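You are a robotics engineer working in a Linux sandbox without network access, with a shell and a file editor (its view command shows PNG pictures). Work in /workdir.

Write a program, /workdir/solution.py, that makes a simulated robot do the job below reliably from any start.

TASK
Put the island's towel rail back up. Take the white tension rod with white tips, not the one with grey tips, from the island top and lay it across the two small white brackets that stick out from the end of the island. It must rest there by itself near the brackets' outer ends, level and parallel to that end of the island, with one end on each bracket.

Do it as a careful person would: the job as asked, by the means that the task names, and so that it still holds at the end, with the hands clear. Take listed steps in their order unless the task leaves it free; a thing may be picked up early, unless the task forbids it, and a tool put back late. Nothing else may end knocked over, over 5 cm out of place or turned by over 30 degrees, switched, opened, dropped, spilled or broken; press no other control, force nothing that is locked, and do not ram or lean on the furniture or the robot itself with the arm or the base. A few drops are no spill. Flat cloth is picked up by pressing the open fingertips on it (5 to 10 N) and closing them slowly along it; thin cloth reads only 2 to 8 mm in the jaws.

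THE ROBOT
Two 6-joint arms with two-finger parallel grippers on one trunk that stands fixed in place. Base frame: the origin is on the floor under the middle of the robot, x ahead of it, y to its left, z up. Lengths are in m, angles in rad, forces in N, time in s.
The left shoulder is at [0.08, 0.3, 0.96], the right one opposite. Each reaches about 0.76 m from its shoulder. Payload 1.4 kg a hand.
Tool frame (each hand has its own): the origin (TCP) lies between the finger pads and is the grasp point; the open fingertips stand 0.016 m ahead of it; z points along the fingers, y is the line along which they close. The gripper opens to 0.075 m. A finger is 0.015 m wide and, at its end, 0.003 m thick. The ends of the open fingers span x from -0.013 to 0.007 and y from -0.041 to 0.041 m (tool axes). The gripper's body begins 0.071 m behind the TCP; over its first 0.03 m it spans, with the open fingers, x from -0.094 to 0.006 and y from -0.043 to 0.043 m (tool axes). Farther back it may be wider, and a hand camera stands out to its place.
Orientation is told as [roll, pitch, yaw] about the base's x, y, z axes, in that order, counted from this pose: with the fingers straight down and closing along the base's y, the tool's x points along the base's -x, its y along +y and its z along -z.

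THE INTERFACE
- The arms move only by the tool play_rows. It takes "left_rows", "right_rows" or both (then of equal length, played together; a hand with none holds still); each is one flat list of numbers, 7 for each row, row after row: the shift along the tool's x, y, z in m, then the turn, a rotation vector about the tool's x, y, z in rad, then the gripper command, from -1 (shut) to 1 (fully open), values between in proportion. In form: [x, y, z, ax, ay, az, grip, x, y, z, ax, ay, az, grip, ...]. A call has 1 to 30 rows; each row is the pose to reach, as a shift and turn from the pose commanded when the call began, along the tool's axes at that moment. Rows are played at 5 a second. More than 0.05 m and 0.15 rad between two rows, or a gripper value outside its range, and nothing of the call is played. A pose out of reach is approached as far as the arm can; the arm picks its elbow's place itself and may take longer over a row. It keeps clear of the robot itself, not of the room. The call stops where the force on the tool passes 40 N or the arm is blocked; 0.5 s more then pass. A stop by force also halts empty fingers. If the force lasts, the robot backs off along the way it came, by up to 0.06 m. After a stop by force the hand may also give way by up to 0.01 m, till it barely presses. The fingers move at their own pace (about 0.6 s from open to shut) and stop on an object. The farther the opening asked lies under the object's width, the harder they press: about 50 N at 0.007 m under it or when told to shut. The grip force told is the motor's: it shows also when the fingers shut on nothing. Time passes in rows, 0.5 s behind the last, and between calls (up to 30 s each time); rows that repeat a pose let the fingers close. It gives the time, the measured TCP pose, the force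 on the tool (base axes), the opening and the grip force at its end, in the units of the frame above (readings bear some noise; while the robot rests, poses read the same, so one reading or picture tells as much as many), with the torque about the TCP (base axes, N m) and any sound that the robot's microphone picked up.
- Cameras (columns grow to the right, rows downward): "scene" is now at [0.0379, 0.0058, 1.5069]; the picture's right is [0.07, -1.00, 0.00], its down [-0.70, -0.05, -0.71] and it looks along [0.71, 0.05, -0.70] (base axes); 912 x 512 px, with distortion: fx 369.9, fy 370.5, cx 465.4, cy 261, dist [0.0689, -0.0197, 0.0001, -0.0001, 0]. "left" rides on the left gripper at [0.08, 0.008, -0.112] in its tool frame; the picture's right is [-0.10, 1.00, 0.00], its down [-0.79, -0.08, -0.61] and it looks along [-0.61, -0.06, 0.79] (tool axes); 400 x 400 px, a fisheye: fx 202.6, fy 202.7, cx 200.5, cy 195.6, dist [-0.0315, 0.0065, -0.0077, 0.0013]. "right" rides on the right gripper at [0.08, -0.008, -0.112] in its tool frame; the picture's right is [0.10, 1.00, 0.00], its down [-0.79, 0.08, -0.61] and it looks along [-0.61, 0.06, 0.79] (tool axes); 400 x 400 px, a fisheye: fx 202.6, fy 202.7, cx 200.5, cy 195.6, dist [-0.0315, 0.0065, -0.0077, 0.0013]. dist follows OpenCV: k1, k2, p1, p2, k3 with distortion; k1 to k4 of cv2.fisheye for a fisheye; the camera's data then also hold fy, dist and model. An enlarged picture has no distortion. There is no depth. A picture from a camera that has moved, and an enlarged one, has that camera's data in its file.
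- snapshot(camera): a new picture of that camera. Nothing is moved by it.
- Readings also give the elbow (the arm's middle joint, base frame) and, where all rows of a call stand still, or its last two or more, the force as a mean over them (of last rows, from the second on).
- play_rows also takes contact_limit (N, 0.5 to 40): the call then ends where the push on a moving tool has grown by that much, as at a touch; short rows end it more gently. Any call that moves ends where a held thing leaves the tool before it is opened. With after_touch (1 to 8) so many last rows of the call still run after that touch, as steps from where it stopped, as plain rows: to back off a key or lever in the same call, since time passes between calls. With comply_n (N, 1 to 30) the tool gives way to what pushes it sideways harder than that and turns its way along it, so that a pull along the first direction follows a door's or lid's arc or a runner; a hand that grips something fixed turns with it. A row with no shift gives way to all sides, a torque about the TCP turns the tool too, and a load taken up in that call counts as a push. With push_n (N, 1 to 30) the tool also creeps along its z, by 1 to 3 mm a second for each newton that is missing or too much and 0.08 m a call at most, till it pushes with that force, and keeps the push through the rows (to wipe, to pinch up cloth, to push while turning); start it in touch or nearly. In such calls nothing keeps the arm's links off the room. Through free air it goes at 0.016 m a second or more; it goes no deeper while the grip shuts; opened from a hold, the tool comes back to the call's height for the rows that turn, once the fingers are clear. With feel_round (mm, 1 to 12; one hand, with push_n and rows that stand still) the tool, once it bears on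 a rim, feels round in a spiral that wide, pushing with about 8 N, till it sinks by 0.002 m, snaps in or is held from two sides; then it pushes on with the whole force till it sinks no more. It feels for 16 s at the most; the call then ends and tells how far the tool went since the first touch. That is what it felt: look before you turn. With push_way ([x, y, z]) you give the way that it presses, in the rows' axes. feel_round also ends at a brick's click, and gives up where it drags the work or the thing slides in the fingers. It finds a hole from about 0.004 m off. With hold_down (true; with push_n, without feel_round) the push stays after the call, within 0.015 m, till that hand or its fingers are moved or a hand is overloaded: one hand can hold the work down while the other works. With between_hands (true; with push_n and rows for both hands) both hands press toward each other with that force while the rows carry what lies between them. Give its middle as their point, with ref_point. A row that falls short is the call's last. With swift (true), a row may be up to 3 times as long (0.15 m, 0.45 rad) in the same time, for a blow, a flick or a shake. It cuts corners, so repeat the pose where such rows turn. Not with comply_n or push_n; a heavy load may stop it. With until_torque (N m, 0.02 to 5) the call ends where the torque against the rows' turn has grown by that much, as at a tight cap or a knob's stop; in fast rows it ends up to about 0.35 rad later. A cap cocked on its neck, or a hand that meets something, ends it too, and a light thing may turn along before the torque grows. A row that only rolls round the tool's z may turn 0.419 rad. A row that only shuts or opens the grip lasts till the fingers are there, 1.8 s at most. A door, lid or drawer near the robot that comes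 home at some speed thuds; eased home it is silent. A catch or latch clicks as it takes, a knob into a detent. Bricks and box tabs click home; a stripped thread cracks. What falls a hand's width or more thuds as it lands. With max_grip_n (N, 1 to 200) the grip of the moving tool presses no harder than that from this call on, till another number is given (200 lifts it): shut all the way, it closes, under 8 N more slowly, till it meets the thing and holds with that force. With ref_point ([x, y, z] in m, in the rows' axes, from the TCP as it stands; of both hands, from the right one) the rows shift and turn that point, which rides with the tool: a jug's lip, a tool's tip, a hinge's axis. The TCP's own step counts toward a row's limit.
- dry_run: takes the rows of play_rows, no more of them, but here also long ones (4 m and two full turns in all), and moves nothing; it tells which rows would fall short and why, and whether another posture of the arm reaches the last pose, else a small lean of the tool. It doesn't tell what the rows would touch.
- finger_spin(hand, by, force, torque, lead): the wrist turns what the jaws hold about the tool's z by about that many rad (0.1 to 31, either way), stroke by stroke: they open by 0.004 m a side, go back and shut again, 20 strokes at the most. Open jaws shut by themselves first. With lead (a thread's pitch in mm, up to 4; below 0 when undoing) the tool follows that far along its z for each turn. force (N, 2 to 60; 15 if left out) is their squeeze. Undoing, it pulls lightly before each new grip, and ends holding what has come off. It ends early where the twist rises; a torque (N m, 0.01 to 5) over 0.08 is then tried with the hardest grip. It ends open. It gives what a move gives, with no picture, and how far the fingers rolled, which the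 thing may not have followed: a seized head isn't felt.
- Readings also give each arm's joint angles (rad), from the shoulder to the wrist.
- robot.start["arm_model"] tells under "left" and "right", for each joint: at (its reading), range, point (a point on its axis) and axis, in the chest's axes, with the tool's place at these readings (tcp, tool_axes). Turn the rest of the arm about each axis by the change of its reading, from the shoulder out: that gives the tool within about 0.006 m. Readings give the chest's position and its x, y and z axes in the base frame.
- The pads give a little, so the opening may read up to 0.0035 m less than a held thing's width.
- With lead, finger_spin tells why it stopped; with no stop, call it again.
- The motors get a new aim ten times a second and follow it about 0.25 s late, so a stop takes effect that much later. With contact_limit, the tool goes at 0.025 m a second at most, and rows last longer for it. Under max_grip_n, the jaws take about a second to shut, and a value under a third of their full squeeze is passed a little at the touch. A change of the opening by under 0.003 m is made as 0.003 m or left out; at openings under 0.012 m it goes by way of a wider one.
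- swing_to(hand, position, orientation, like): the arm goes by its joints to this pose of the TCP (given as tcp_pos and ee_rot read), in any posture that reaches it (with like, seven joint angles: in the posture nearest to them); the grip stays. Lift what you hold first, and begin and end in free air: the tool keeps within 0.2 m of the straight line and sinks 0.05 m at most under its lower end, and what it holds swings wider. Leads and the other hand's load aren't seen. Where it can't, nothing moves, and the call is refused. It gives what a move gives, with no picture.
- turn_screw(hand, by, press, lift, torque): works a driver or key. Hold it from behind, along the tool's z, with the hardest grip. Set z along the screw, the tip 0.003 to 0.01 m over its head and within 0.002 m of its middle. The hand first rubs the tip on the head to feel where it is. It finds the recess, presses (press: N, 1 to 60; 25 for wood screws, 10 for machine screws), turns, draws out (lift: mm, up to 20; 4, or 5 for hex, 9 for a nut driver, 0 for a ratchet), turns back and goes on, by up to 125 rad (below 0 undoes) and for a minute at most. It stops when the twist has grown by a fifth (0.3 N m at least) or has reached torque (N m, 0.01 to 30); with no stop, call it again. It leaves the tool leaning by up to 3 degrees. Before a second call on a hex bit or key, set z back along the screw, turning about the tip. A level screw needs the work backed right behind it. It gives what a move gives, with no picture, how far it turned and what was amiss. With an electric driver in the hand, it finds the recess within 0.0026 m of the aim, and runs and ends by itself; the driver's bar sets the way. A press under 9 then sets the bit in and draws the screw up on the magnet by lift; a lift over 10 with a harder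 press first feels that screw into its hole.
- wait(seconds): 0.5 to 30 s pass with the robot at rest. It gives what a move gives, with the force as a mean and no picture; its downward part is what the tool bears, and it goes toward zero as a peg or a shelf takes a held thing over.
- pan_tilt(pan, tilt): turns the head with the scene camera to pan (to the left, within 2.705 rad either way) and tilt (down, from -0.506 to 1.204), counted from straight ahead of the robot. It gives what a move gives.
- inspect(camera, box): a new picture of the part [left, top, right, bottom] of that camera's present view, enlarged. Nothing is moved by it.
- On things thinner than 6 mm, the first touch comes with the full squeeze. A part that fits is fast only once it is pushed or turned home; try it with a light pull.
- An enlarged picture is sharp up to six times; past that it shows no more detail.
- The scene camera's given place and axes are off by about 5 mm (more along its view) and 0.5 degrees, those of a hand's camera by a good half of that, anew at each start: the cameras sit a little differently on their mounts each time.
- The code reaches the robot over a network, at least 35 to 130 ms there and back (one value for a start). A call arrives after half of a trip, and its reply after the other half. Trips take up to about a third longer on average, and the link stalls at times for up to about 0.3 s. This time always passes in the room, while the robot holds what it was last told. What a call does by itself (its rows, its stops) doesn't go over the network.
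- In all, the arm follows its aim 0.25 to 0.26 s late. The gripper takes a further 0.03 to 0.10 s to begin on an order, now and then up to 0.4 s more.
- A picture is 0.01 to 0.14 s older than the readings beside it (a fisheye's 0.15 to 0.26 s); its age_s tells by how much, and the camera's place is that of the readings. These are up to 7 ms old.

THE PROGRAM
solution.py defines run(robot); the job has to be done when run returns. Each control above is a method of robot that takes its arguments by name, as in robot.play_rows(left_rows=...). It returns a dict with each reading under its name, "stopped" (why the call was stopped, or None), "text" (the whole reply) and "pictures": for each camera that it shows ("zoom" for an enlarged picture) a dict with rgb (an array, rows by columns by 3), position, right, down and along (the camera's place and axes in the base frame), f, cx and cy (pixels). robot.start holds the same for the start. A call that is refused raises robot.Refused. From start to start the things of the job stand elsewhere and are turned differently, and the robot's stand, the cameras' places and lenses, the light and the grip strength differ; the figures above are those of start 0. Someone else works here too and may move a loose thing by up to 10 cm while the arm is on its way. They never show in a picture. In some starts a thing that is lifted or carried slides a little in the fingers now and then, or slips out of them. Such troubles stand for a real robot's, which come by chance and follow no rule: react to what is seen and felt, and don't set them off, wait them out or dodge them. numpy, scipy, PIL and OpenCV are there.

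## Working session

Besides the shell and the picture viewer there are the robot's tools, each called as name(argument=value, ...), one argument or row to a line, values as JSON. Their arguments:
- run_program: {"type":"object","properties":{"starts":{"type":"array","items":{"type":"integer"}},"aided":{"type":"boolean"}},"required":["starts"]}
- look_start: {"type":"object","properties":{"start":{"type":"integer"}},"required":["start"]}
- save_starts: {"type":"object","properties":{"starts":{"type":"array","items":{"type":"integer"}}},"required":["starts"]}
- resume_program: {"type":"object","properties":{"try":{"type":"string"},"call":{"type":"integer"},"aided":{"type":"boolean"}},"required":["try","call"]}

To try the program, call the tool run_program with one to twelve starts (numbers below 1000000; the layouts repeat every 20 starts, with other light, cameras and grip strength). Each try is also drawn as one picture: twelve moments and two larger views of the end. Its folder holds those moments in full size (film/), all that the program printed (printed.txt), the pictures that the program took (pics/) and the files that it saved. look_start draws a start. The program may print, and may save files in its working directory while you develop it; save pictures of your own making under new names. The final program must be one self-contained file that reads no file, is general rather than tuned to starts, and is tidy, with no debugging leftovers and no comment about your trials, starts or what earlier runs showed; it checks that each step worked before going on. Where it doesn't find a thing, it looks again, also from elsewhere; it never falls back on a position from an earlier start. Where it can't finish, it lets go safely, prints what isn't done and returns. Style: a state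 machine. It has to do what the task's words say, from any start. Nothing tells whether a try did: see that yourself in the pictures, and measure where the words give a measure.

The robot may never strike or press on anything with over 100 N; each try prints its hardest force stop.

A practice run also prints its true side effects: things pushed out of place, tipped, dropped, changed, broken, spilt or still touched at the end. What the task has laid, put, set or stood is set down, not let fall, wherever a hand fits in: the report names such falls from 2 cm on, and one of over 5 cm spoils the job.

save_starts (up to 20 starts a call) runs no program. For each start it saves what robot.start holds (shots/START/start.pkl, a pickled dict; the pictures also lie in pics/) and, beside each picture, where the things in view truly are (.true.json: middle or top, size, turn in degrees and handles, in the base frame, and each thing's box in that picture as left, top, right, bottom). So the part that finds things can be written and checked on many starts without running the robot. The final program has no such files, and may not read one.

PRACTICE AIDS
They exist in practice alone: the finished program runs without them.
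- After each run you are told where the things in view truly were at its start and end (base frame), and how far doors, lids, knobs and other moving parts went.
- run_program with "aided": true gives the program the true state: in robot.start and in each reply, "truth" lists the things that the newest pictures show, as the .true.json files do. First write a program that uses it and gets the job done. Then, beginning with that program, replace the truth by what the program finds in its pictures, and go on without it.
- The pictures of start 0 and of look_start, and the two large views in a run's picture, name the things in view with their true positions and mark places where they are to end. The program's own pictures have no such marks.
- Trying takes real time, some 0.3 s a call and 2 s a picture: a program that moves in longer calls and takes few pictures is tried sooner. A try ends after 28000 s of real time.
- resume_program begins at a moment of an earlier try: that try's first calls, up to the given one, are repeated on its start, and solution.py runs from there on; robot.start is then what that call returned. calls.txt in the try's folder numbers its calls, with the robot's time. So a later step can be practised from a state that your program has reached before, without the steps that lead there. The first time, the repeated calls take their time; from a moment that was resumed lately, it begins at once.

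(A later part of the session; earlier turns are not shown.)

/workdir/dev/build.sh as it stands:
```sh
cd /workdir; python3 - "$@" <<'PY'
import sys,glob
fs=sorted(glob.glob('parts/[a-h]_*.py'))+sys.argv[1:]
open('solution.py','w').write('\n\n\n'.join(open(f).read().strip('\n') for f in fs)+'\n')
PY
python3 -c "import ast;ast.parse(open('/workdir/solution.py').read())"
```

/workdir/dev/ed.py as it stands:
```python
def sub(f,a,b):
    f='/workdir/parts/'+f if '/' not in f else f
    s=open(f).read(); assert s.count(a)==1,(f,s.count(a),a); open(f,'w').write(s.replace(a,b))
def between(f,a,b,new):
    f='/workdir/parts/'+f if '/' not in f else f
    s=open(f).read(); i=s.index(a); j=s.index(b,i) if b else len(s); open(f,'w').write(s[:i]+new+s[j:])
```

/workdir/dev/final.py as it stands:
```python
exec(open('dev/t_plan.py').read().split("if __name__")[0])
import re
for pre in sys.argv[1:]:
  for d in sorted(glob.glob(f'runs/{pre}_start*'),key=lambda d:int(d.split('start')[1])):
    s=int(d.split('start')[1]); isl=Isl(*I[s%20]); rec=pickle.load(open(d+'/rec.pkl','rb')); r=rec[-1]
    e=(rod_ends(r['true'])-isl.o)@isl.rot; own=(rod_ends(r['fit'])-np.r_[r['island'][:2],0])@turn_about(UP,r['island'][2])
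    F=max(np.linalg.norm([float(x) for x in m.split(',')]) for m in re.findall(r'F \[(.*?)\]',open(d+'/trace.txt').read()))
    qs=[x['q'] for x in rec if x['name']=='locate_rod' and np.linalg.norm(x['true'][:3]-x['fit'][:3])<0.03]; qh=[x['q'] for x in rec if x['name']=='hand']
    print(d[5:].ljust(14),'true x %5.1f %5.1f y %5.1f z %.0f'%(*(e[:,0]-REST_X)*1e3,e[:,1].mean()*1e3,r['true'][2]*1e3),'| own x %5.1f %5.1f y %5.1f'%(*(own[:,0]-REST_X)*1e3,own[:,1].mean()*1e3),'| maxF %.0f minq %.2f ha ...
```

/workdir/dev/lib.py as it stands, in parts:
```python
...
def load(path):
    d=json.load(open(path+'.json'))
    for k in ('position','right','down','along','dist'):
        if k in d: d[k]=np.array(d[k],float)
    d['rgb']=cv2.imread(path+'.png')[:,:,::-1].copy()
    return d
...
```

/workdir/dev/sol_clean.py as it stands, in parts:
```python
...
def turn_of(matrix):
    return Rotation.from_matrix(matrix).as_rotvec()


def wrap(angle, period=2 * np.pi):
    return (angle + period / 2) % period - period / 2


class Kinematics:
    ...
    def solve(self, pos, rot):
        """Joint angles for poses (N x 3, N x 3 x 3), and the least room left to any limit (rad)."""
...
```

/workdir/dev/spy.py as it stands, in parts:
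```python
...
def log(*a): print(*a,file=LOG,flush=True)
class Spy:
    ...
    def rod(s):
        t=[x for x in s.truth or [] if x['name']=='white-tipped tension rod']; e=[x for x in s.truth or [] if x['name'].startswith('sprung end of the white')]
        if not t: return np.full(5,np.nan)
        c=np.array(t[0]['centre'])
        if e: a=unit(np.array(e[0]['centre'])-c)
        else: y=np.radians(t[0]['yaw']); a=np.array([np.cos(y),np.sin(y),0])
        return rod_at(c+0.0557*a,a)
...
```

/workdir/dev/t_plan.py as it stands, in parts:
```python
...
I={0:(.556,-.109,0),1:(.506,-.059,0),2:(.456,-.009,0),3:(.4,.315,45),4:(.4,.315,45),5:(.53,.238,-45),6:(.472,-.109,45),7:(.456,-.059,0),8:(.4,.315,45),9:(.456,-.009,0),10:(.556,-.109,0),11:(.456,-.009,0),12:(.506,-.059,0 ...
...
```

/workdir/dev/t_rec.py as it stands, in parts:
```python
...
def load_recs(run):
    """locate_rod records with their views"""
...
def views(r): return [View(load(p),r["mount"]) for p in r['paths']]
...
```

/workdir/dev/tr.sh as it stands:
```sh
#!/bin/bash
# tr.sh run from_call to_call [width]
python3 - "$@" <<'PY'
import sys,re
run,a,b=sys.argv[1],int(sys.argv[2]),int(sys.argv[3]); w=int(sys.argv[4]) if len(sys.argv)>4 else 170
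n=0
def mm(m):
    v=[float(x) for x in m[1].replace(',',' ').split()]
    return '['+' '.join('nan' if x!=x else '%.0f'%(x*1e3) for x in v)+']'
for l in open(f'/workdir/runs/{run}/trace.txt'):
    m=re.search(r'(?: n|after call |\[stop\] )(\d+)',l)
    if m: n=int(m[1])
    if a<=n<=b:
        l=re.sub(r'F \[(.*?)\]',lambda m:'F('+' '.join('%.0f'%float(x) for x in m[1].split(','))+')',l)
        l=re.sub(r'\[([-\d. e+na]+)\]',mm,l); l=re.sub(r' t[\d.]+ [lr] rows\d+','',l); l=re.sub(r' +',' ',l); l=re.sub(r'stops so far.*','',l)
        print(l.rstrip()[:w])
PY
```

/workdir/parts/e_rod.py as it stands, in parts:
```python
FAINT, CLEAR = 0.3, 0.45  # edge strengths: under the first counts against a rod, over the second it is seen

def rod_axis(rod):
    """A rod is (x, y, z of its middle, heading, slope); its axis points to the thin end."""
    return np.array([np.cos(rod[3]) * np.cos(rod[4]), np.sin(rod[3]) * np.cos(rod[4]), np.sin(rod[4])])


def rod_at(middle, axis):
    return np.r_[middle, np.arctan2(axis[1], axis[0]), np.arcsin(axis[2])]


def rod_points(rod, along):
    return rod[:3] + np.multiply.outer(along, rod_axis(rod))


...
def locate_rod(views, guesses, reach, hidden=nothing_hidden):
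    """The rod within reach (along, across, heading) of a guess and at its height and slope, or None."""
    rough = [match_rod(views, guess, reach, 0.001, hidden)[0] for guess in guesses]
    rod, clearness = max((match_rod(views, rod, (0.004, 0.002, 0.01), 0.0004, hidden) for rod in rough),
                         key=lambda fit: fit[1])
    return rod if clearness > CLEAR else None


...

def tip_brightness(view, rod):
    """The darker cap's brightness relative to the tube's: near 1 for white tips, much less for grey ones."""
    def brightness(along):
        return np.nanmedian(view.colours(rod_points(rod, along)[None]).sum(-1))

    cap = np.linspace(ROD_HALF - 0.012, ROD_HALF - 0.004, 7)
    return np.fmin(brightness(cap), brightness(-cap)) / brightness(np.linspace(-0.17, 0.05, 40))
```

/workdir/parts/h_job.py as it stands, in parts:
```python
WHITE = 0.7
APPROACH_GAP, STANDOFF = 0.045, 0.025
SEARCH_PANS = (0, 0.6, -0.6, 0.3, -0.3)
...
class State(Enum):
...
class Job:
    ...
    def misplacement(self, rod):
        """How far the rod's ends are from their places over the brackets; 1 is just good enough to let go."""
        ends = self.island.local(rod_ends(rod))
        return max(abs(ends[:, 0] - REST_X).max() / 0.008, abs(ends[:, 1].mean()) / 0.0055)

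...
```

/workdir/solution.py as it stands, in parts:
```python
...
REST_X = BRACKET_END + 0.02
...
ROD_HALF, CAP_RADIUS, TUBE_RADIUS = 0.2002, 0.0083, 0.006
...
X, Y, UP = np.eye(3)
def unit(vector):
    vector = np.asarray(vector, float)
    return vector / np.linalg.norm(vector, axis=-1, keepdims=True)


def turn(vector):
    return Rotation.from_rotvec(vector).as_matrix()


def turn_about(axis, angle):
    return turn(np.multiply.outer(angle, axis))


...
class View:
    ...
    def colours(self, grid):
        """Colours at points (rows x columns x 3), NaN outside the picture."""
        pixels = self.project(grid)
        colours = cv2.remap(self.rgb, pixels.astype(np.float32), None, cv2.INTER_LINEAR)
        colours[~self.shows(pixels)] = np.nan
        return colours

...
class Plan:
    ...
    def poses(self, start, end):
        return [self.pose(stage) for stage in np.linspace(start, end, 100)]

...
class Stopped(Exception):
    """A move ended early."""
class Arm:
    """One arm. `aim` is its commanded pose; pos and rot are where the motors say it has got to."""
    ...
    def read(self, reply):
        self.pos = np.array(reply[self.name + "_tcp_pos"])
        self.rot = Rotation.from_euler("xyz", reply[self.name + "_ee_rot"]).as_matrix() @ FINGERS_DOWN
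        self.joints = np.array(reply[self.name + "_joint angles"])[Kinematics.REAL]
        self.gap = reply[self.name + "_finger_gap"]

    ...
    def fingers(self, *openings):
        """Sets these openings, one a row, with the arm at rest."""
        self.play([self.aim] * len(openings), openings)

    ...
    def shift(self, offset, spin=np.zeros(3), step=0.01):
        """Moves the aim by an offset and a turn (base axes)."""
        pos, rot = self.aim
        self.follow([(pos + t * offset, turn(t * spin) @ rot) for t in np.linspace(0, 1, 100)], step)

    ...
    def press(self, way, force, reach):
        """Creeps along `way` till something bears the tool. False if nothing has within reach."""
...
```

View /workdir/view/m.png

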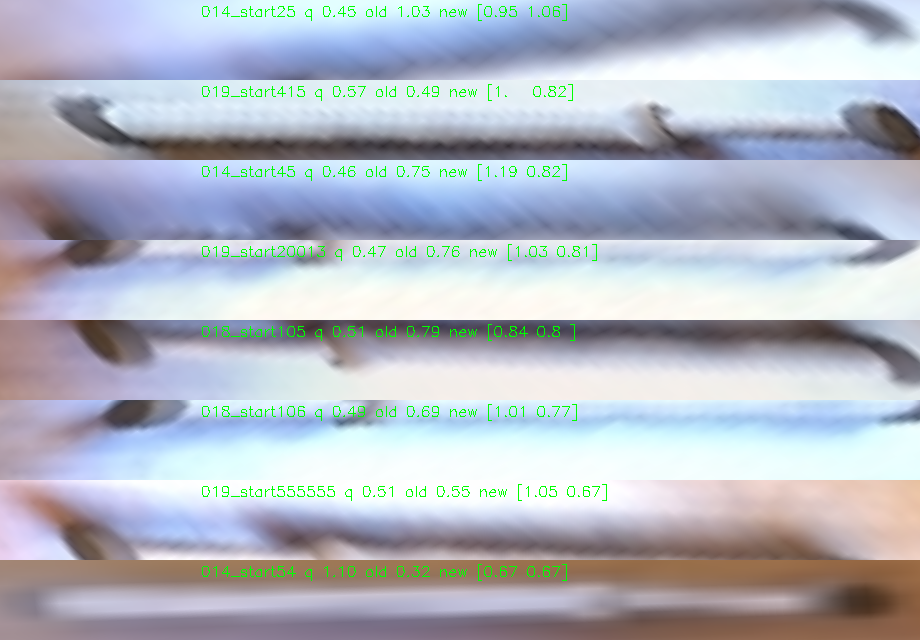

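```bash
cd /workdir && python3 - <<'EOF'
exec(open('dev/t_rec.py').read().split("if __name__")[0])
a=[];b=[]
for d in sorted(glob.glob('runs/01[489]_start*')):
    rec=pickle.load(open(d+'/rec.pkl','rb')); a+=[x['q'] for x in rec if x['name']=='rod_on_line']; b.append(rec[-1]['q'])
print(np.sort(a).round(2),np.sort(b).round(2))
EOF
python3 - <<'EOF'
exec(open('/workdir/dev/ed.py').read())
between('e_rod.py','def tip_brightness',None,'''def tip_brightness(view, rod):
    """The darker cap's brightness relative to the tube's: near 1 for white tips, much less for grey ones."""
    to_eye = view.position - rod[:3]
    toward = unit(to_eye - (to_eye @ rod_axis(rod)) * rod_axis(rod))

    def brightness(along, radius):
        return np.nanmedian(view.colours(rod_points(rod, along)[None] + radius * toward).sum(-1))

    cap = np.linspace(ROD_HALF - 0.014, ROD_HALF - 0.003, 9)
    darker = np.fmin(brightness(cap, CAP_RADIUS), brightness(-cap, CAP_RADIUS))
    return darker / brightness(np.linspace(-0.17, 0.05, 40), TUBE_RADIUS)
''')
sub('e_rod.py','FAINT, CLEAR = 0.3, 0.45  # edge strengths: under the first counts against a rod, over the second it is seen',
'''# Edge strengths: under FAINT counts against a rod; it is seen over CLEAR, or over PLAIN where nothing hides it.
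FAINT, CLEAR, PLAIN = 0.3, 0.45, 0.6''')
sub('e_rod.py','return rod if clearness > CLEAR else None','return rod if clearness > (PLAIN if hidden is nothing_hidden else CLEAR) else None')
sub('h_job.py','WHITE = 0.7\n','WHITE = 0.74\n')
sub('h_job.py','return max(abs(ends[:, 0] - REST_X).max() / 0.008, abs(ends[:, 1].mean()) / 0.0055)',
 'return max(abs(ends[:, 0] - REST_X).max() / 0.008, np.ptp(ends[:, 0]) / 0.01, abs(ends[:, 1].mean()) / 0.0055)')
EOF
cat > dev/mkhook.py <<'EOF'
# mkhook.py layout:fault ...
import sys,json
F={}
for a in sys.argv[1:]:
    l,f=a.split(':'); c=json.load(open(f'/workdir/shots/{l}/pics/000_scene.true.json'))['things'][0]['centre']; F[tuple(c[:2])]=f
open('/workdir/dev/hook.py','w').write('FAULTS=%r\n'%F+'''
def HOOK(job,spy):
    c=np.array([x for x in spy.truth if x['name']=='white-tipped tension rod'][0]['centre'][:2])
    f=FAULTS[min(FAULTS,key=lambda k:np.hypot(*(c-k)))]; kind,*v=f.split(','); v=[float(x) for x in v]; print("FAULT",f); log("FAULT",f)
    def once_after(name,act):
        g=getattr(job,name); done=[]
        def w():
            r=g()
            if not done: done.append(1); log("INJECT",f); act()
            return r
        setattr(job,name,w)
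    def drop():
        job.arm.fingers(0.022,0.022,0.022,0.022); job.arm.fingers(0,0,0,0)
    if kind=='tilt':
        def act():
            m,a=job.in_hand; R=turn(Y*v[0]); job.in_hand=(R@m+v[1]*a+np.array([0,0,v[2]]),R@a)
        once_after('carry',act)
    if kind in('moved','late'):
        def act(): job.rod=job.rod+np.r_[turn_about(UP,job.rod[3])@[v[0],v[1],0],v[2],0]
        once_after('find_rod',act)
    if kind=='late':
        ph,rn=job.pick_as_hand_sees_it,job.rod_near
        job.pick_as_hand_sees_it=lambda: job.plan.pick if job.visits[State.GRASP]==0 else ph()
        job.rod_near=lambda g: None if job.visits[State.GRASP]==0 else rn(g)
    if kind=='slip':
        gl=Arm.glide; n=[0]
        def glide(self,poses,step=0.018):
            n[0]+=1
            if n[0]!=v[0]: return gl(self,poses,step)
            k=max(2,int(len(poses)*v[1])); gl(self,poses[:k],step); log("INJECT",f); drop(); raise Stopped("injected slip")
        Arm.glide=glide
    if kind=='slipalign':
        once_after('align',drop)
    if kind=='misplace':
        def act():
            log("INJECT",f); job.arm.shift(0.012*UP); job.arm.shift(job.island.rot@[v[0],v[1],0],v[2]*UP); job.arm.press(-UP,3,0.03)
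        g=job.release; done=[]
        def w():
            if not done: done.append(1); act()
            return g()
        job.release=w
''')
EOF
python3 dev/mkhook.py 0:tilt,0.12,0.02,0.003 2:tilt,-0.14,-0.02,-0.003 5:tilt,0.12,-0.015,0 6:tilt,-0.12,0.02,0 1:moved,0,0.09,0.2 3:moved,0.09,0,0 9:late,0,0.08,0 10:late,-0.08,0,0 7:slip,1,0.5 11:slip,2,0.8 13:slipalign 16:misplace,0.03,0.004,0.06 && bash dev/build.sh dev/spy.py dev/hook.py && wc -l solution.py
```

```text
[1.   1.02 1.03 1.03 1.04 1.05 1.05 1.06 1.08 1.08 1.08 1.09 1.1  1.12 1.14 1.15 1.15 1.15 1.15 1.15 1.16 1.16 1.16 1.17 1.17 1.18 1.19 1.19 1.19 1.2  1.21 1.21 1.21 1.22 1.23 1.23 1.23 1.23 1.24] [0.86 0.88 0.88 0.88 0.9  0.9  0.92 0.92 0.92 0.92 0.93 0.93 0.94 0.95 0.95 0.95 0.95 0.96 0.96 0.97 0.97 0.98 0.98 0.99 1.02 1.02 1.03 1.05 1.05 1.05 1.06 1.06 1.07 1.07 1.07 1.07]
1143 solution.py
```

run_program(
  starts=[60,62,65,66,61,63,69,70,67,71,73,76],
  aided=true,
)

```text
start 60: the program ran to its end; ended at 97 s after 83 calls; force stops 0; side effects: none; picture: runs/020_start60/film.png
truly, at the start (base frame, m): white-tipped tension rod middle [0.588, -0.046, 0.93], turned 81.0 degrees; sprung end of the white-tipped tension rod middle [0.618, 0.14, 0.93], slid to -0.0 (shut 0.0, open 0.05)
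truly, at the end (base frame, m): white-tipped tension rod middle [0.484, -0.164, 0.885], turned 90.0 degrees
truly, parts that move: sprung end of the white-tipped tension rod slides from 0 (shut) to 50 (open) mm: -0 at the start, -0 to -0 on the way, -0 at the end; right island drawer slides from 0 (shut) to 300 (open) mm: 0 at the start, 0 to 0 on the way, 0 at the end
FAULT tilt,0.12,0.02,0.003
  plan right brackets=True along -0.08 lean 35 rolls -18 0 blind 0.22
the rod isn't in its place yet; next: ALIGN
The rod rests on both brackets, near their outer ends.

start 62: the program ran to its end; ended at 158 s after 127 calls; force stops 0; side effects: none; picture: runs/020_start62/film.png
truly, at the start (base frame, m): white-tipped tension rod middle [0.645, 0.088, 0.93], turned 128.0 degrees; sprung end of the white-tipped tension rod middle [0.529, 0.237, 0.93], slid to -0.0 (shut 0.0, open 0.05)
truly, at the end (base frame, m): white-tipped tension rod middle [0.385, -0.062, 0.885], turned 89.0 degrees
truly, parts that move: sprung end of the white-tipped tension rod slides from 0 (shut) to 50 (open) mm: -0 at the start, -0 to -0 on the way, -0 at the end; right island drawer slides from 0 (shut) to 300 (open) mm: 0 at the start, 0 to 0 on the way, 0 at the end
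FAULT tilt,-0.14,-0.02,-0.003
  plan left brackets=True along 0.02 lean 35 rolls 10 0 blind 0.17
the rod can't be brought over the brackets; next: LAY_ON_TOP
  plan right brackets=True along -0.04 lean 25 rolls -7 0 blind 0.17
The rod rests on both brackets, near their outer ends.

start 65: the program ran to its end; ended at 101 s after 80 calls; force stops 0; side effects: none; picture: runs/020_start65/film.png
truly, at the start (base frame, m): white-tipped tension rod middle [0.466, 0.008, 0.93], turned -1.0 degrees; sprung end of the white-tipped tension rod middle [0.655, 0.005, 0.93], slid to -0.0 (shut 0.0, open 0.05)
truly, at the end (base frame, m): white-tipped tension rod middle [0.439, 0.251, 0.885], turned 45.0 degrees
truly, parts that move: sprung end of the white-tipped tension rod slides from 0 (shut) to 50 (open) mm: -0 at the start, -0 to -0 on the way, -0 at the end
FAULT tilt,0.12,-0.015,0
  plan left brackets=True along -0.02 lean 25 rolls -12 8 blind 0.50
the rod isn't in its place yet; next: ALIGN
The rod rests on both brackets, near their outer ends.

start 66: the program ran to its end; ended at 99 s after 88 calls; force stops 0; side effects: none; picture: runs/020_start66/film.png
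truly, at the start (base frame, m): white-tipped tension rod middle [0.522, 0.11, 0.93], turned 9.0 degrees; right island drawer middle [0.644, 0.176, 0.784], slid to 0.0 (shut 0.0, open 0.3); sprung end of the white-tipped tension rod middle [0.708, 0.14, 0.93], slid to -0.0 (shut 0.0, open 0.05)
truly, at the end (base frame, m): white-tipped tension rod middle [0.378, -0.12, 0.885], turned -45.0 degrees
truly, parts that move: right island drawer slides from 0 (shut) to 300 (open) mm: 0 at the start, 0 to 0 on the way, 0 at the end; sprung end of the white-tipped tension rod slides from 0 (shut) to 50 (open) mm: -0 at the start, -0 to -0 on the way, -0 at the end
FAULT tilt,-0.12,0.02,0
  plan left brackets=True along -0.06 lean 25 rolls 0 0 blind 0.22
the rod isn't in its place yet; next: ALIGN
The rod rests on both brackets, near their outer ends.

start 61: the program ran to its end; ended at 101 s after 77 calls; force stops 0; side effects: none; picture: runs/020_start61/film.png
truly, at the start (base frame, m): white-tipped tension rod middle [0.611, 0.007, 0.93], turned 122.0 degrees; sprung end of the white-tipped tension rod middle [0.511, 0.166, 0.93], slid to -0.0 (shut 0.0, open 0.05)
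truly, at the end (base frame, m): white-tipped tension rod middle [0.435, -0.116, 0.885], turned 90.0 degrees
truly, parts that move: sprung end of the white-tipped tension rod slides from 0 (shut) to 50 (open) mm: -0 at the start, -0 to -0 on the way, -0 at the end; right island drawer slides from 0 (shut) to 300 (open) mm: 0 at the start, 0 to 0 on the way, 0 at the end
FAULT moved,0,0.09,0.2
the rod is no longer where it was; next: CLEAR_VIEW
  plan left brackets=True along 0.02 lean 30 rolls 0 0 blind 0.11
  plan left brackets=True along 0.02 lean 35 rolls 7 0 blind 0.17
The rod rests on both brackets, near their outer ends.

start 63: the program ran to its end; ended at 107 s after 90 calls; force stops 0; side effects: none; picture: runs/020_start63/film.png
truly, at the start (base frame, m): white-tipped tension rod middle [0.431, 0.487, 0.93], turned -64.0 degrees; right island drawer middle [0.573, 0.6, 0.784], slid to 0.0 (shut 0.0, open 0.3); sprung end of the white-tipped tension rod middle [0.513, 0.318, 0.93], slid to -0.0 (shut 0.0, open 0.05)
truly, at the end (base frame, m): white-tipped tension rod middle [0.31, 0.303, 0.885], turned -45.0 degrees
truly, parts that move: right island drawer slides from 0 (shut) to 300 (open) mm: 0 at the start, 0 to 0 on the way, 0 at the end; sprung end of the white-tipped tension rod slides from 0 (shut) to 50 (open) mm: -0 at the start, -0 to -0 on the way, -0 at the end
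FAULT moved,0.09,0,0
the rod is no longer where it was; next: CLEAR_VIEW
  plan left brackets=True along -0.02 lean 15 rolls 2 0 blind 0.11
  plan left brackets=True along -0.02 lean 15 rolls 2 0 blind 0.11
the rod isn't in its place yet; next: ALIGN
The rod rests on both brackets, near their outer ends.

start 69: the program ran to its end; ended at 109 s after 81 calls; force stops 0; side effects: none; picture: runs/020_start69/film.png
truly, at the start (base frame, m): white-tipped tension rod middle [0.64, -0.161, 0.93], turned 158.0 degrees; sprung end of the white-tipped tension rod middle [0.466, -0.089, 0.93], slid to -0.0 (shut 0.0, open 0.05)
truly, at the end (base frame, m): white-tipped tension rod middle [0.385, 0.05, 0.885], turned -89.0 degrees
truly, parts that move: sprung end of the white-tipped tension rod slides from 0 (shut) to 50 (open) mm: -0 at the start, -0 to -0 on the way, -0 at the end; right island drawer slides from 0 (shut) to 300 (open) mm: 0 at the start, 0 to 0 on the way, 0 at the end
FAULT late,0,0.08,0
  plan right brackets=True along 0.00 lean 25 rolls 2 0 blind 0.17
the fingers shut on no rod; next: RECOVER
  plan right brackets=True along 0.02 lean 35 rolls 2 0 blind 0.17
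The rod rests on both brackets, near their outer ends.

start 70: the program ran to its end; ended at 118 s after 93 calls; force stops 0; side effects: none; picture: runs/020_start70/film.png
truly, at the start (base frame, m): white-tipped tension rod middle [0.654, -0.094, 0.93], turned -134.0 degrees; sprung end of the white-tipped tension rod middle [0.522, -0.229, 0.93], slid to -0.0 (shut 0.0, open 0.05)
truly, at the end (base frame, m): white-tipped tension rod middle [0.483, -0.053, 0.885], turned -90.0 degrees
truly, parts that move: sprung end of the white-tipped tension rod slides from 0 (shut) to 50 (open) mm: -0 at the start, -0 to -0 on the way, -0 at the end; right island drawer slides from 0 (shut) to 300 (open) mm: 0 at the start, 0 to 0 on the way, 0 at the end
FAULT late,-0.08,0,0
  plan right brackets=False along 0.11 lean 35 rolls 0 0 blind 0.17
the rod lies elsewhere in the fingers; next: RELEASE
  plan right brackets=True along 0.02 lean 35 rolls -10 0 blind 0.17
The rod rests on both brackets, near their outer ends.

start 67: the program ran to its end; ended at 121 s after 95 calls; force stops 0; side effects: none; picture: runs/020_start67/film.png
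truly, at the start (base frame, m): white-tipped tension rod middle [0.544, -0.055, 0.93], turned 94.0 degrees; sprung end of the white-tipped tension rod middle [0.531, 0.132, 0.93], slid to -0.0 (shut 0.0, open 0.05)
truly, at the end (base frame, m): white-tipped tension rod middle [0.377, -0.117, 0.885], turned 89.0 degrees
truly, parts that move: sprung end of the white-tipped tension rod slides from 0 (shut) to 50 (open) mm: -0 at the start, -0 to -0 on the way, -0 at the end; right island drawer slides from 0 (shut) to 300 (open) mm: 0 at the start, 0 to 0 on the way, 0 at the end
FAULT slip,1,0.5
  plan left brackets=True along 0.02 lean 35 rolls 12 0 blind 0.17
a move was cut short (injected slip); next: RECOVER
  plan right brackets=True along -0.02 lean 35 rolls -12 0 blind 0.17
The rod rests on both brackets, near their outer ends.

start 71: the program ran to its end; ended at 61 s after 48 calls; force stops 0; side effects: rod was dropped, not set down; picture: runs/020_start71/film.png
truly, at the start (base frame, m): white-tipped tension rod middle [0.588, -0.076, 0.93], turned -118.0 degrees; sprung end of the white-tipped tension rod middle [0.499, -0.242, 0.93], slid to -0.0 (shut 0.0, open 0.05)
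truly, at the end (base frame, m): white-tipped tension rod middle [0.391, 0.045, 0.885], turned -90.0 degrees
truly, parts that move: sprung end of the white-tipped tension rod slides from 0 (shut) to 50 (open) mm: -0 at the start, -0 to -0 on the way, -0 at the end; right island drawer slides from 0 (shut) to 300 (open) mm: 0 at the start, 0 to 0 on the way, 0 at the end
FAULT slip,2,0.8
  plan right brackets=True along 0.00 lean 35 rolls -2 0 blind 0.17
a move was cut short (injected slip); next: RECOVER
The rod rests on both brackets, near their outer ends.

start 73: the program ran to its end; ended at 130 s after 100 calls; force stops 0; side effects: none; picture: runs/020_start73/film.png
truly, at the start (base frame, m): white-tipped tension rod middle [0.591, 0.176, 0.929], turned -46.0 degrees; right island drawer middle [0.644, 0.176, 0.784], slid to 0.0 (shut 0.0, open 0.3); sprung end of the white-tipped tension rod middle [0.722, 0.041, 0.93], slid to -0.0 (shut 0.0, open 0.05)
truly, at the end (base frame, m): white-tipped tension rod middle [0.379, -0.123, 0.885], turned -45.0 degrees
truly, parts that move: right island drawer slides from 0 (shut) to 300 (open) mm: 0 at the start, 0 to 0 on the way, 0 at the end; sprung end of the white-tipped tension rod slides from 0 (shut) to 50 (open) mm: -0 at the start, -0 to -0 on the way, -0 at the end; sprung end of the grey-tipped tension rod slides from 0 (shut) to 50 (open) mm: -0 at the start, -0 to -0 on the way, -0 at the end
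FAULT slipalign
  plan left brackets=True along -0.08 lean 30 rolls 2 -8 blind 0.17
the rod has slipped out; next: RECOVER
the rod lies on the brackets, but not in its place; next: APPROACH
  plan left brackets=True along -0.06 lean 25 rolls 0 0 blind 0.22
The rod rests on both brackets, near their outer ends.

start 76: the program ran to its end; ended at 136 s after 104 calls; force stops 0; side effects: none; picture: runs/020_start76/film.png
truly, at the start (base frame, m): white-tipped tension rod middle [0.586, -0.258, 0.93], turned 44.0 degrees
truly, at the end (base frame, m): white-tipped tension rod middle [0.383, -0.114, 0.885], turned 90.0 degrees
truly, parts that move: sprung end of the white-tipped tension rod slides from 0 (shut) to 50 (open) mm: -0 at the start, -0 to -0 on the way, -0 at the end; right island drawer slides from 0 (shut) to 300 (open) mm: 0 at the start, 0 to 0 on the way, 0 at the end
FAULT misplace,0.03,0.004,0.06
  plan right brackets=True along -0.02 lean 35 rolls -7 0 blind 0.17
the rod lies on the brackets, but not in its place; next: APPROACH
  plan right brackets=True along -0.04 lean 5 rolls 0 0 blind 0.11
The rod rests on both brackets, near their outer ends.
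```

```bash
cd /workdir && python3 dev/final.py 020; n=$(grep "^ALIGN" runs/020_start62/trace.txt | head -1 | awk '{print $4}'); bash dev/tr.sh 020_start62 $n $((n+36)) 165
```

```text
020_start60    true x   2.5   2.5 y   0.7 z 885 | own x   1.3   2.1 y  -0.4 | maxF 10 minq 0.74 hand 1.23
020_start61    true x   3.5   3.5 y  -1.3 z 885 | own x   1.9   3.5 y  -2.0 | maxF 12 minq 0.81 hand 0.11
020_start62    true x   1.0   8.0 y   2.7 z 885 | own x   1.7   6.5 y   2.2 | maxF 24 minq 0.81 hand 1.12
020_start63    true x   2.4   2.4 y  -0.5 z 885 | own x   1.7  -0.3 y  -2.4 | maxF 11 minq 0.81 hand 1.01
020_start65    true x   1.0   1.0 y   0.5 z 885 | own x   1.9   1.9 y   3.2 | maxF 10 minq 0.60 hand 1.13
020_start66    true x   0.3   0.3 y   3.0 z 885 | own x   0.5   0.5 y   0.4 | maxF 15 minq 0.62 hand 1.31
020_start67    true x  -7.0  -0.0 y  -2.3 z 885 | own x  -6.3  -2.3 y  -3.8 | maxF 15 minq 0.87 hand 1.08
020_start69    true x   1.0   8.0 y   3.3 z 885 | own x   0.9   8.1 y   3.4 | maxF 15 minq 0.73 hand 0.96
020_start70    true x   1.5   1.5 y   0.3 z 885 | own x  -1.1   2.1 y   0.6 | maxF 12 minq 0.80 hand 1.26
020_start71    true x   9.5   9.5 y  -1.7 z 885 | own x   8.5  10.5 y  -1.2 | maxF 8 minq 0.94 hand 1.29
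020_start73    true x  -1.2  -1.2 y   0.2 z 885 | own x  -1.3   1.5 y  -0.8 | maxF 11 minq 0.81 hand 1.06
020_start76    true x   1.5   1.5 y   0.7 z 885 | own x   1.1   1.1 y  -0.2 | maxF 9 minq 0.89 hand 0.84
 n42 pos [392 20 949] F(4 -3 -0) gap 0.011 rod [392 4 937 1566 48] | along 0.0166 near [7 0 9] ax [797 6 -604]
INJECT tilt,-0.14,-0.02,-0.003
ALIGN after call 42
 n43 pos [380 32 925] F(4 -2 0) gap 0.011 rod [380 17 912 1565 139] | along 0.0167 near [7 0 9] ax [795 9 -607]
 n44 pos [381 33 924] F(3 -1 1) gap 0.011 rod [381 18 911 1571 144] | along 0.0163 near [7 0 9] ax [795 6 -607]
 locate_rod n46 q 0.86 fit-guess [-2 36 -0 -90 0] fit-true [5 14 2 -92 -149] ends [-95 -164 -59 235]
 n47 pos [373 17 921] F(-2 7 -0) gap 0.011 rod [374 4 907 1641 112] | along 0.0141 near [6 1 10] ax [856 21 -516]
 n48 pos [372 16 917] F(2 7 2) gap 0.011 rod [373 4 903 1640 96] | along 0.0131 near [6 1 11] ax [868 32 -496]
 n49 pos [372 16 916] F(-4 11 2) gap 0.011 rod [373 4 902 1640 90] | along 0.0125 near [6 1 11] ax [871 34 -490]
 locate_rod n51 q 0.82 fit-guess [0 -7 -0 62 0] fit-true [4 6 2 -4 -12] ends [-72 -186 -99 213]
 n52 pos [380 16 910] F(-8 14 -1) gap 0.011 rod [381 6 896 1608 58] | along 0.0112 near [6 1 12] ax [879 35 -475]
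 n53 pos [383 15 913] F(-8 15 -0) gap 0.011 rod [384 6 899 1598 69] | along 0.0108 near [6 1 12] ax [869 34 -493]
 n54 pos [384 15 914] F(-6 16 -0) gap 0.011 rod [384 6 900 1598 75] | along 0.0101 near [7 1 12] ax [862 32 -505]
 locate_rod n56 q 0.84 fit-guess [-1 3 0 -25 0] fit-true [3 6 2 -29 -30] ends [-75 -185 -75 215]
 n57 pos [385 13 919] F(-5 20 1) gap 0.0112 rod [385 4 905 1592 101] | along 0.0103 near [7 1 12] ax [848 47 -528]
 n58 pos [384 12 919] F(-9 22 2) gap 0.0112 rod [384 4 905 1598 101] | along 0.0094 near [7 1 11] ax [846 50 -530]
 n59 pos [384 12 918] F(-5 23 4) gap 0.0115 rod [384 4 903 1598 96] | along 0.0090 near [7 1 12] ax [849 53 -526]
 locate_rod n61 q 0.81 fit-guess [0 3 0 -34 0] fit-true [3 8 3 -39 -52] ends [-77 -185 -73 215]
FAIL the rod can't be brought over the brackets
LAY_ON_TOP after call 61
 n62 pos [399 -8 985] F(-2 16 0) gap 0.0118 rod [399 -15 967 1536 421] | along 0.0144 near [11 1 8] ax [579 97 -809]
 n63 pos [483 -0 1037] F(0 -1 2) gap 0.011 rod [482 -17 1024 1576 241] | along 0.0194 near [7 -2 5] ax [620 13 -785]
 n64 push pos [483 -0 1031] F(-3 1 -1) gap 0.011 rod [482 -17 1018 1571 253] | along 0.0193 near [7 -2 5] ax [617 15 -787]
 n65 push pos [485 -2 1030] F(-3 2 -1) gap 0.011 rod [484 -18 1017 1571 253] | along 0.0193 near [7 -2 5] ax [614 17 -789]
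RELEASE after call 65
 n66 pos [482 -2 1033] F(-1 -0 -1) gap 0.011 rod [483 -17 1020 1571 253] | along 0.0182 near [7 -0 5] ax [615 15 -788]
 n67 pos [483 -0 1033] F(-1 -0 0) gap 0.013 rod [490 -4 930 1566 0] | along 0.0039 near [63 -2 82] ax [793 2 -610]
 n68 pos [484 -1 1032] F(-1 0 -2) gap 0.045 rod [490 -4 930 1571 0] | along 0.0033 near [62 -3 81] ax [792 -6 -610]
 n69 pos [484 -0 1037] F(-3 1 -0) gap 0.045 rod [490 -4 930 1571 0] | along 0.0038 near [66 -4 84] ax [788 -6 -615]
CLEAR_VIEW after call 69
 n70 pos [484 -0 1037] F(-2 2 0) gap 0.045 rod [490 -4 930 1571 0] | along 0.0038 near [66 -4 84] ax [788 -5 -615]
 n71 pos [60 573 1012] F(-0 1 2) gap 0.045 rod [490 -4 930 1571 0] | along 0.5772 near [28 -430 80] ax [-966 -14 260]
CHECK_BRACKETS after call 71
 locate_rod n74 q 0.04 fit-guess [38 -1 0 159 0] fit-true [-44 -0 -47 156 0] ends [15 -198 -48 197]
FIND_ROD after call 74
 rod_on_line n76 q 1.16 fit-guess [-6 -77 0 -5 0] fit-true [7 5 -1 -5 0] ends [34 -196 34 205]
 tips 0.9848341
APPROACH after call 76
 n77 pos [488 -38 994] F(0 0 0) gap 0.045 rod [490 -4 930 1571 0] | along -0.0340 near [27 7 58] ax [-906 13 422]
 handfit q 1.23 [-4 8 0 20 0]
```

```bash
cd /workdir && cat > dev/hook2.py <<'EOF'
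_play=Arm.play
def play(self,poses,openings=None,**o):
    r=self.robot; keep={}
    class T:
        def play_rows(s,**kw): keep['r']=r.play_rows(**kw); return keep['r']
    self.robot=T()
    try: _play(self,poses,openings,**o)
    finally: self.robot=r
    q,room=self.model.solve(*self.aim)
    log("     aim-pos",self.aim[0]-self.pos,"rot",turn_of(self.aim[1]@self.rot.T),"q",self.joints,"qaim",q[0],"room %.2f"%room[0]); log("     TEXT",keep['r']['text'][:260].replace("\n"," | "))
Arm.play=play
EOF
bash dev/build.sh dev/spy.py dev/hook.py dev/hook2.py; python3 -c "
import pickle;d=pickle.load(open('/workdir/shots/2/start.pkl','rb'));print(d['arm_model']['left']['range'])"
```

```text
[[-2.58309, 3.01942], [-1.53589, 2.05949], [0.0, 0.0], [0.03491, 3.05433], [-1.53589, 1.53589], [0.03491, 3.10669], [-2.05949, 2.05949]]
```

run_program(
  starts=[62],
  aided=true,
)

```text
start 62: the program ran to its end; ended at 99 s after 91 calls; force stops 0; side effects: none; picture: runs/021_start62/film.png
truly, at the start (base frame, m): white-tipped tension rod middle [0.645, 0.088, 0.93], turned 128.0 degrees; sprung end of the white-tipped tension rod middle [0.529, 0.237, 0.93], slid to -0.0 (shut 0.0, open 0.05)
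truly, at the end (base frame, m): white-tipped tension rod middle [0.385, -0.064, 0.885], turned 90.0 degrees
truly, parts that move: sprung end of the white-tipped tension rod slides from 0 (shut) to 50 (open) mm: -0 at the start, -0 to -0 on the way, -0 at the end; right island drawer slides from 0 (shut) to 300 (open) mm: 0 at the start, 0 to 0 on the way, 0 at the end
FAULT tilt,-0.14,-0.02,-0.003
  plan left brackets=True along 0.02 lean 35 rolls 10 0 blind 0.17
the rod isn't in its place yet; next: ALIGN
The rod rests on both brackets, near their outer ends.
```

```bash
cd /workdir && cat > solution.py <<'EOF'
def run(robot):
    s=robot.start
    print(s["text"][:900])
    r=robot.dry_run(left_rows=[0,0,0,0,0,0,-1, 0,0,0.03,0,0,0,-1]); print(r["text"][:600])
    r=robot.play_rows(left_rows=[0,0,0,0,0,0,-1]*3); print(r["text"][:600])
EOF
sed -n 58,72p runs/020_start62/calls.txt; grep "aim-pos" runs/021_start62/trace.txt | sed -n 14,24p
```

```text
58 71.7 s play_rows
59 72.6 s play_rows
60 72.7 s inspect
61 72.7 s inspect
62 75.2 s play_rows
63 77.3 s play_rows
64 78.3 s play_rows
65 79.2 s play_rows
66 80.2 s play_rows
67 81.5 s play_rows
68 84.3 s play_rows
69 85.0 s play_rows
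70 86.0 s play_rows
71 92.2 s play_rows
72 92.2 s snapshot
     aim-pos [-0.0002  0.0003  0.0017] rot [ 0.0016 -0.0011 -0.0027] q [ 0.26   0.724  1.077  0.731  1.337 -0.618] qaim [ 0.2605  0.723   1.0738  0.7359  1.3376 -0.6209] room 0.48
     aim-pos [-0.0011  0.0005  0.0027] rot [ 0.0042  0.0062 -0.0012] q [ 0.262  0.721  1.093  0.712  1.337 -0.618] qaim [ 0.2605  0.723   1.0738  0.7359  1.3376 -0.6209] room 0.48
     aim-pos [0.     0.     0.0001] rot [ 0.0042  0.0062 -0.0012] q [ 0.262  0.721  1.094  0.71   1.337 -0.618] qaim [ 0.2609  0.729   1.0744  0.7292  1.3378 -0.6205] room 0.48
     aim-pos [-0.0004  0.0003  0.0009] rot [ 0.0063  0.0085 -0.0007] q [ 0.262  0.719  1.098  0.703  1.335 -0.618] qaim [ 0.2609  0.729   1.0749  0.7288  1.3378 -0.6205] room 0.48
     aim-pos [ 0.003  -0.0006  0.0093] rot [ 0.0012 -0.0042 -0.001 ] q [ 0.26   0.728  0.955  0.853  1.335 -0.618] qaim [ 0.2609  0.7503  0.8789  0.9034  1.3378 -0.6205] room 0.29
     aim-pos [0.0028 0.0001 0.0095] rot [ 0.0005 -0.0065  0.001 ] q [ 0.262  0.74   0.913  0.876  1.337 -0.618] qaim [ 0.2605  0.7588  0.8447  0.9195  1.3365 -0.6203] room 0.25
     aim-pos [-0.0024 -0.0039 -0.0018] rot [-0.0043 -0.0009 -0.007 ] q [ 0.48   0.789  0.775  1.197  1.08  -1.018] qaim [ 0.4864  0.7809  0.7961  1.1805  1.0762 -1.017 ] room 0.21
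     aim-pos [-0.003  -0.0028  0.006 ] rot [-0.0119 -0.0115  0.0011] q [ 0.59   0.407  1.489  0.894  1.077 -0.892] qaim [ 0.5969  0.3851  1.5002  0.8828  1.0754 -0.8815] room 0.65
     aim-pos [-0.0025 -0.0027  0.0044] rot [-0.009  -0.0164  0.0017] q [ 0.609  0.4    1.573  0.878  1.164 -0.892] qaim [ 0.6192  0.3782  1.5886  0.861   1.1681 -0.8803] room 0.67
     aim-pos [-0.0008 -0.0046 -0.    ] rot [-0.0075 -0.0076 -0.    ] q [ 0.682  0.449  1.497  0.838  1.223 -0.724] qaim [ 0.6921  0.4474  1.5015  0.8201  1.2258 -0.7148] room 0.72
     aim-pos [-0.0009 -0.0046 -0.0015] rot [-0.0054 -0.0025 -0.0002] q [ 0.682  0.457  1.491  0.834  1.22  -0.724] qaim [ 0.6908  0.4611  1.4932  0.8201  1.2209 -0.7155] room 0.72
```

resume_program(
  try="020_start62",
  call=63,
  aided=true,
)

```text
start 62: the program ran to its end; ended at 79 s after 2 calls; force stops 0; side effects: rod is still touched; picture: runs/022_start62/film.png
truly, at the start (base frame, m): white-tipped tension rod middle [0.645, 0.088, 0.93], turned 128.0 degrees; sprung end of the white-tipped tension rod middle [0.529, 0.237, 0.93], slid to -0.0 (shut 0.0, open 0.05)
truly, at the end (base frame, m): white-tipped tension rod middle [0.481, -0.07, 1.008], turned 90.0 degrees; sprung end of the white-tipped tension rod middle [0.481, 0.112, 1.054], slid to -0.0 (shut 0.0, open 0.05); right island drawer middle [0.779, 0.069, 0.784], slid to 0.0 (shut 0.0, open 0.3)
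truly, parts that move: sprung end of the white-tipped tension rod slides from 0 (shut) to 50 (open) mm: -0 at the start, -0 to -0 on the way, -0 at the end; right island drawer slides from 0 (shut) to 300 (open) mm: 0 at the start, 0 to 0 on the way, 0 at the end
clock: 77.3
left_tcp_pos: [0.4826, -0.0002, 1.0374]
left_ee_rot: [0.119, -0.658, -1.648]
left_force: [-0.3, -1.8, 0.9]
left_ft_torque: [0.0, 0.02, 0.0]
left_finger_gap: 0.011
left_gripper_force: 47.3
left_joint angles: [0.518, 0.911, 0.0, 0.311, 1.482, 1.049, -0.969]
left_elbow: [0.2591, 0.187, 1.1221]
left hand out of reach, approached as far as the arm can: row 8 (row 8: joint 4 at its end (1 is at the shoulder); short by 0.018 m and 0.035 rad)
right_tcp_pos: [0.0519, -0.5702, 1.0686]
right_ee_rot: [-0.002, -0.288, -1.599]
right_force: [0.7, -0.5, 0.5]
right_ft_torque: [0.0, -0.01, 0.0]
right_finger_gap: 0.075
right_gripper_force: 0.1
right_joint angles: [-1.6, -0.047, 0.0, 1.503, 1.396, 1.573, -0.002]
right_elbow: [0.0599, -0.3079, 1.224]
left joints allow a turn about the tool's z of: [1.047, 0.0]
chest position: [-0.0002, -0.0001, 0.96]
chest axes: [[1.0, 0.0, 0.0], [0.0, 1.0, 0.0],
every row is in reach
clock: 78.5
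left_tcp_pos: [0.4821, 0.0001, 1.0356]
left_ee_rot: [0.112, -0.656, -1.642]
left_force: [0.5, -1.1, 0.8]
left_mean force: [0.56, -0.97, 1.01]
left_ft_torque: [0.01, 0.06, 0.04]
left_finger_gap: 0.011
left_gripper_force: 47.5
left_joint angles: [0.518, 0.911, 0.0, 0.316, 1.482, 1.049, -0.969]
left_elbow: [0.2591, 0.187, 1.1221]
right_tcp_pos: [0.0519, -0.5702, 1.0686]
right_ee_rot: [-0.002, -0.288, -1.599]
right_force: [-0.6, -0.8, 0.9]
right_mean force: [0.14, -1.26, 0.52]
right_ft_torque: [0.0, 0.02, -0.02]
right_finger_gap: 0.075
right_gripper_force: 0.0
right_joint angles: [-1.6
```

```bash
cd /workdir && bash dev/build.sh dev/spy.py && cat > dev/t_tilt.py <<'EOF'
exec(open('dev/t_rec.py').read().split("if __name__")[0])
exec(open('dev/t_plan.py').read().split('class A: pass\n')[1].split('\n')[0])
def tilted(guess, seen, pivot, eye, ratio):
    normal, axis = np.cross(seen[:3] - eye, rod_axis(seen)), rod_axis(guess)
    ways = np.array([np.cross(UP, axis), ratio * UP]); k = ways @ normal
    axis = unit(axis - (axis @ normal) * (k @ ways) / (k @ k))
    along = (pivot - seen[:3]) @ rod_axis(seen)
    return rod_at(rod_points(seen, along) - along * axis, axis)
rows=[]
for d in sorted(glob.glob('runs/0[12][234901]_start*')):
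    if not os.path.exists(d+'/rec.pkl') or d[5:8] not in('012','013','014','019','020'): continue
    run=d[5:]; rec=load_recs(run); s=int(run.split('start')[1]); g=None
    for r in rec:
        if r['name']=='grasped': g=r['n']
        if g and r['name']=='locate_rod' and r['n']>g+3 and 0.89<r['guess'][2]<0.925 and r['q']>0.45:
            g=None; eye=views(r)[0].position; dh=r['island'][2]-np.radians(I[s%20][2])
            e=[]
            for ratio in (1e-6,1,2,3,5):
                t=tilted(r['guess'],r['fit'],r['arm'][2],eye,ratio); e.append([wrap(t[3]-r['true'][3]-dh),t[4]-r['true'][4]])
            rows.append((run,np.array(e)))
for sel in ('01','020'):
    E=np.array([e for r,e in rows if r.startswith(sel)]); print(sel,len(E)); print(' rms',np.sqrt((E**2).mean(0)).T); print(' max',abs(E).max(0).T)
EOF
python3 dev/t_tilt.py
```

```text
01 44
 rms [[0.0166 0.0112 0.0074 0.0074 0.0087]
 [0.0229 0.0153 0.0116 0.0142 0.0199]]
 max [[0.0387 0.0301 0.0212 0.0169 0.0208]
 [0.0532 0.0406 0.0274 0.0468 0.0783]]
020 14
 rms [[0.0346 0.0234 0.0134 0.0098 0.0083]
 [0.0652 0.0521 0.0389 0.0311 0.0216]]
 max [[0.089  0.0657 0.0366 0.0208 0.0164]
 [0.1492 0.1154 0.1001 0.0802 0.0562]]
```

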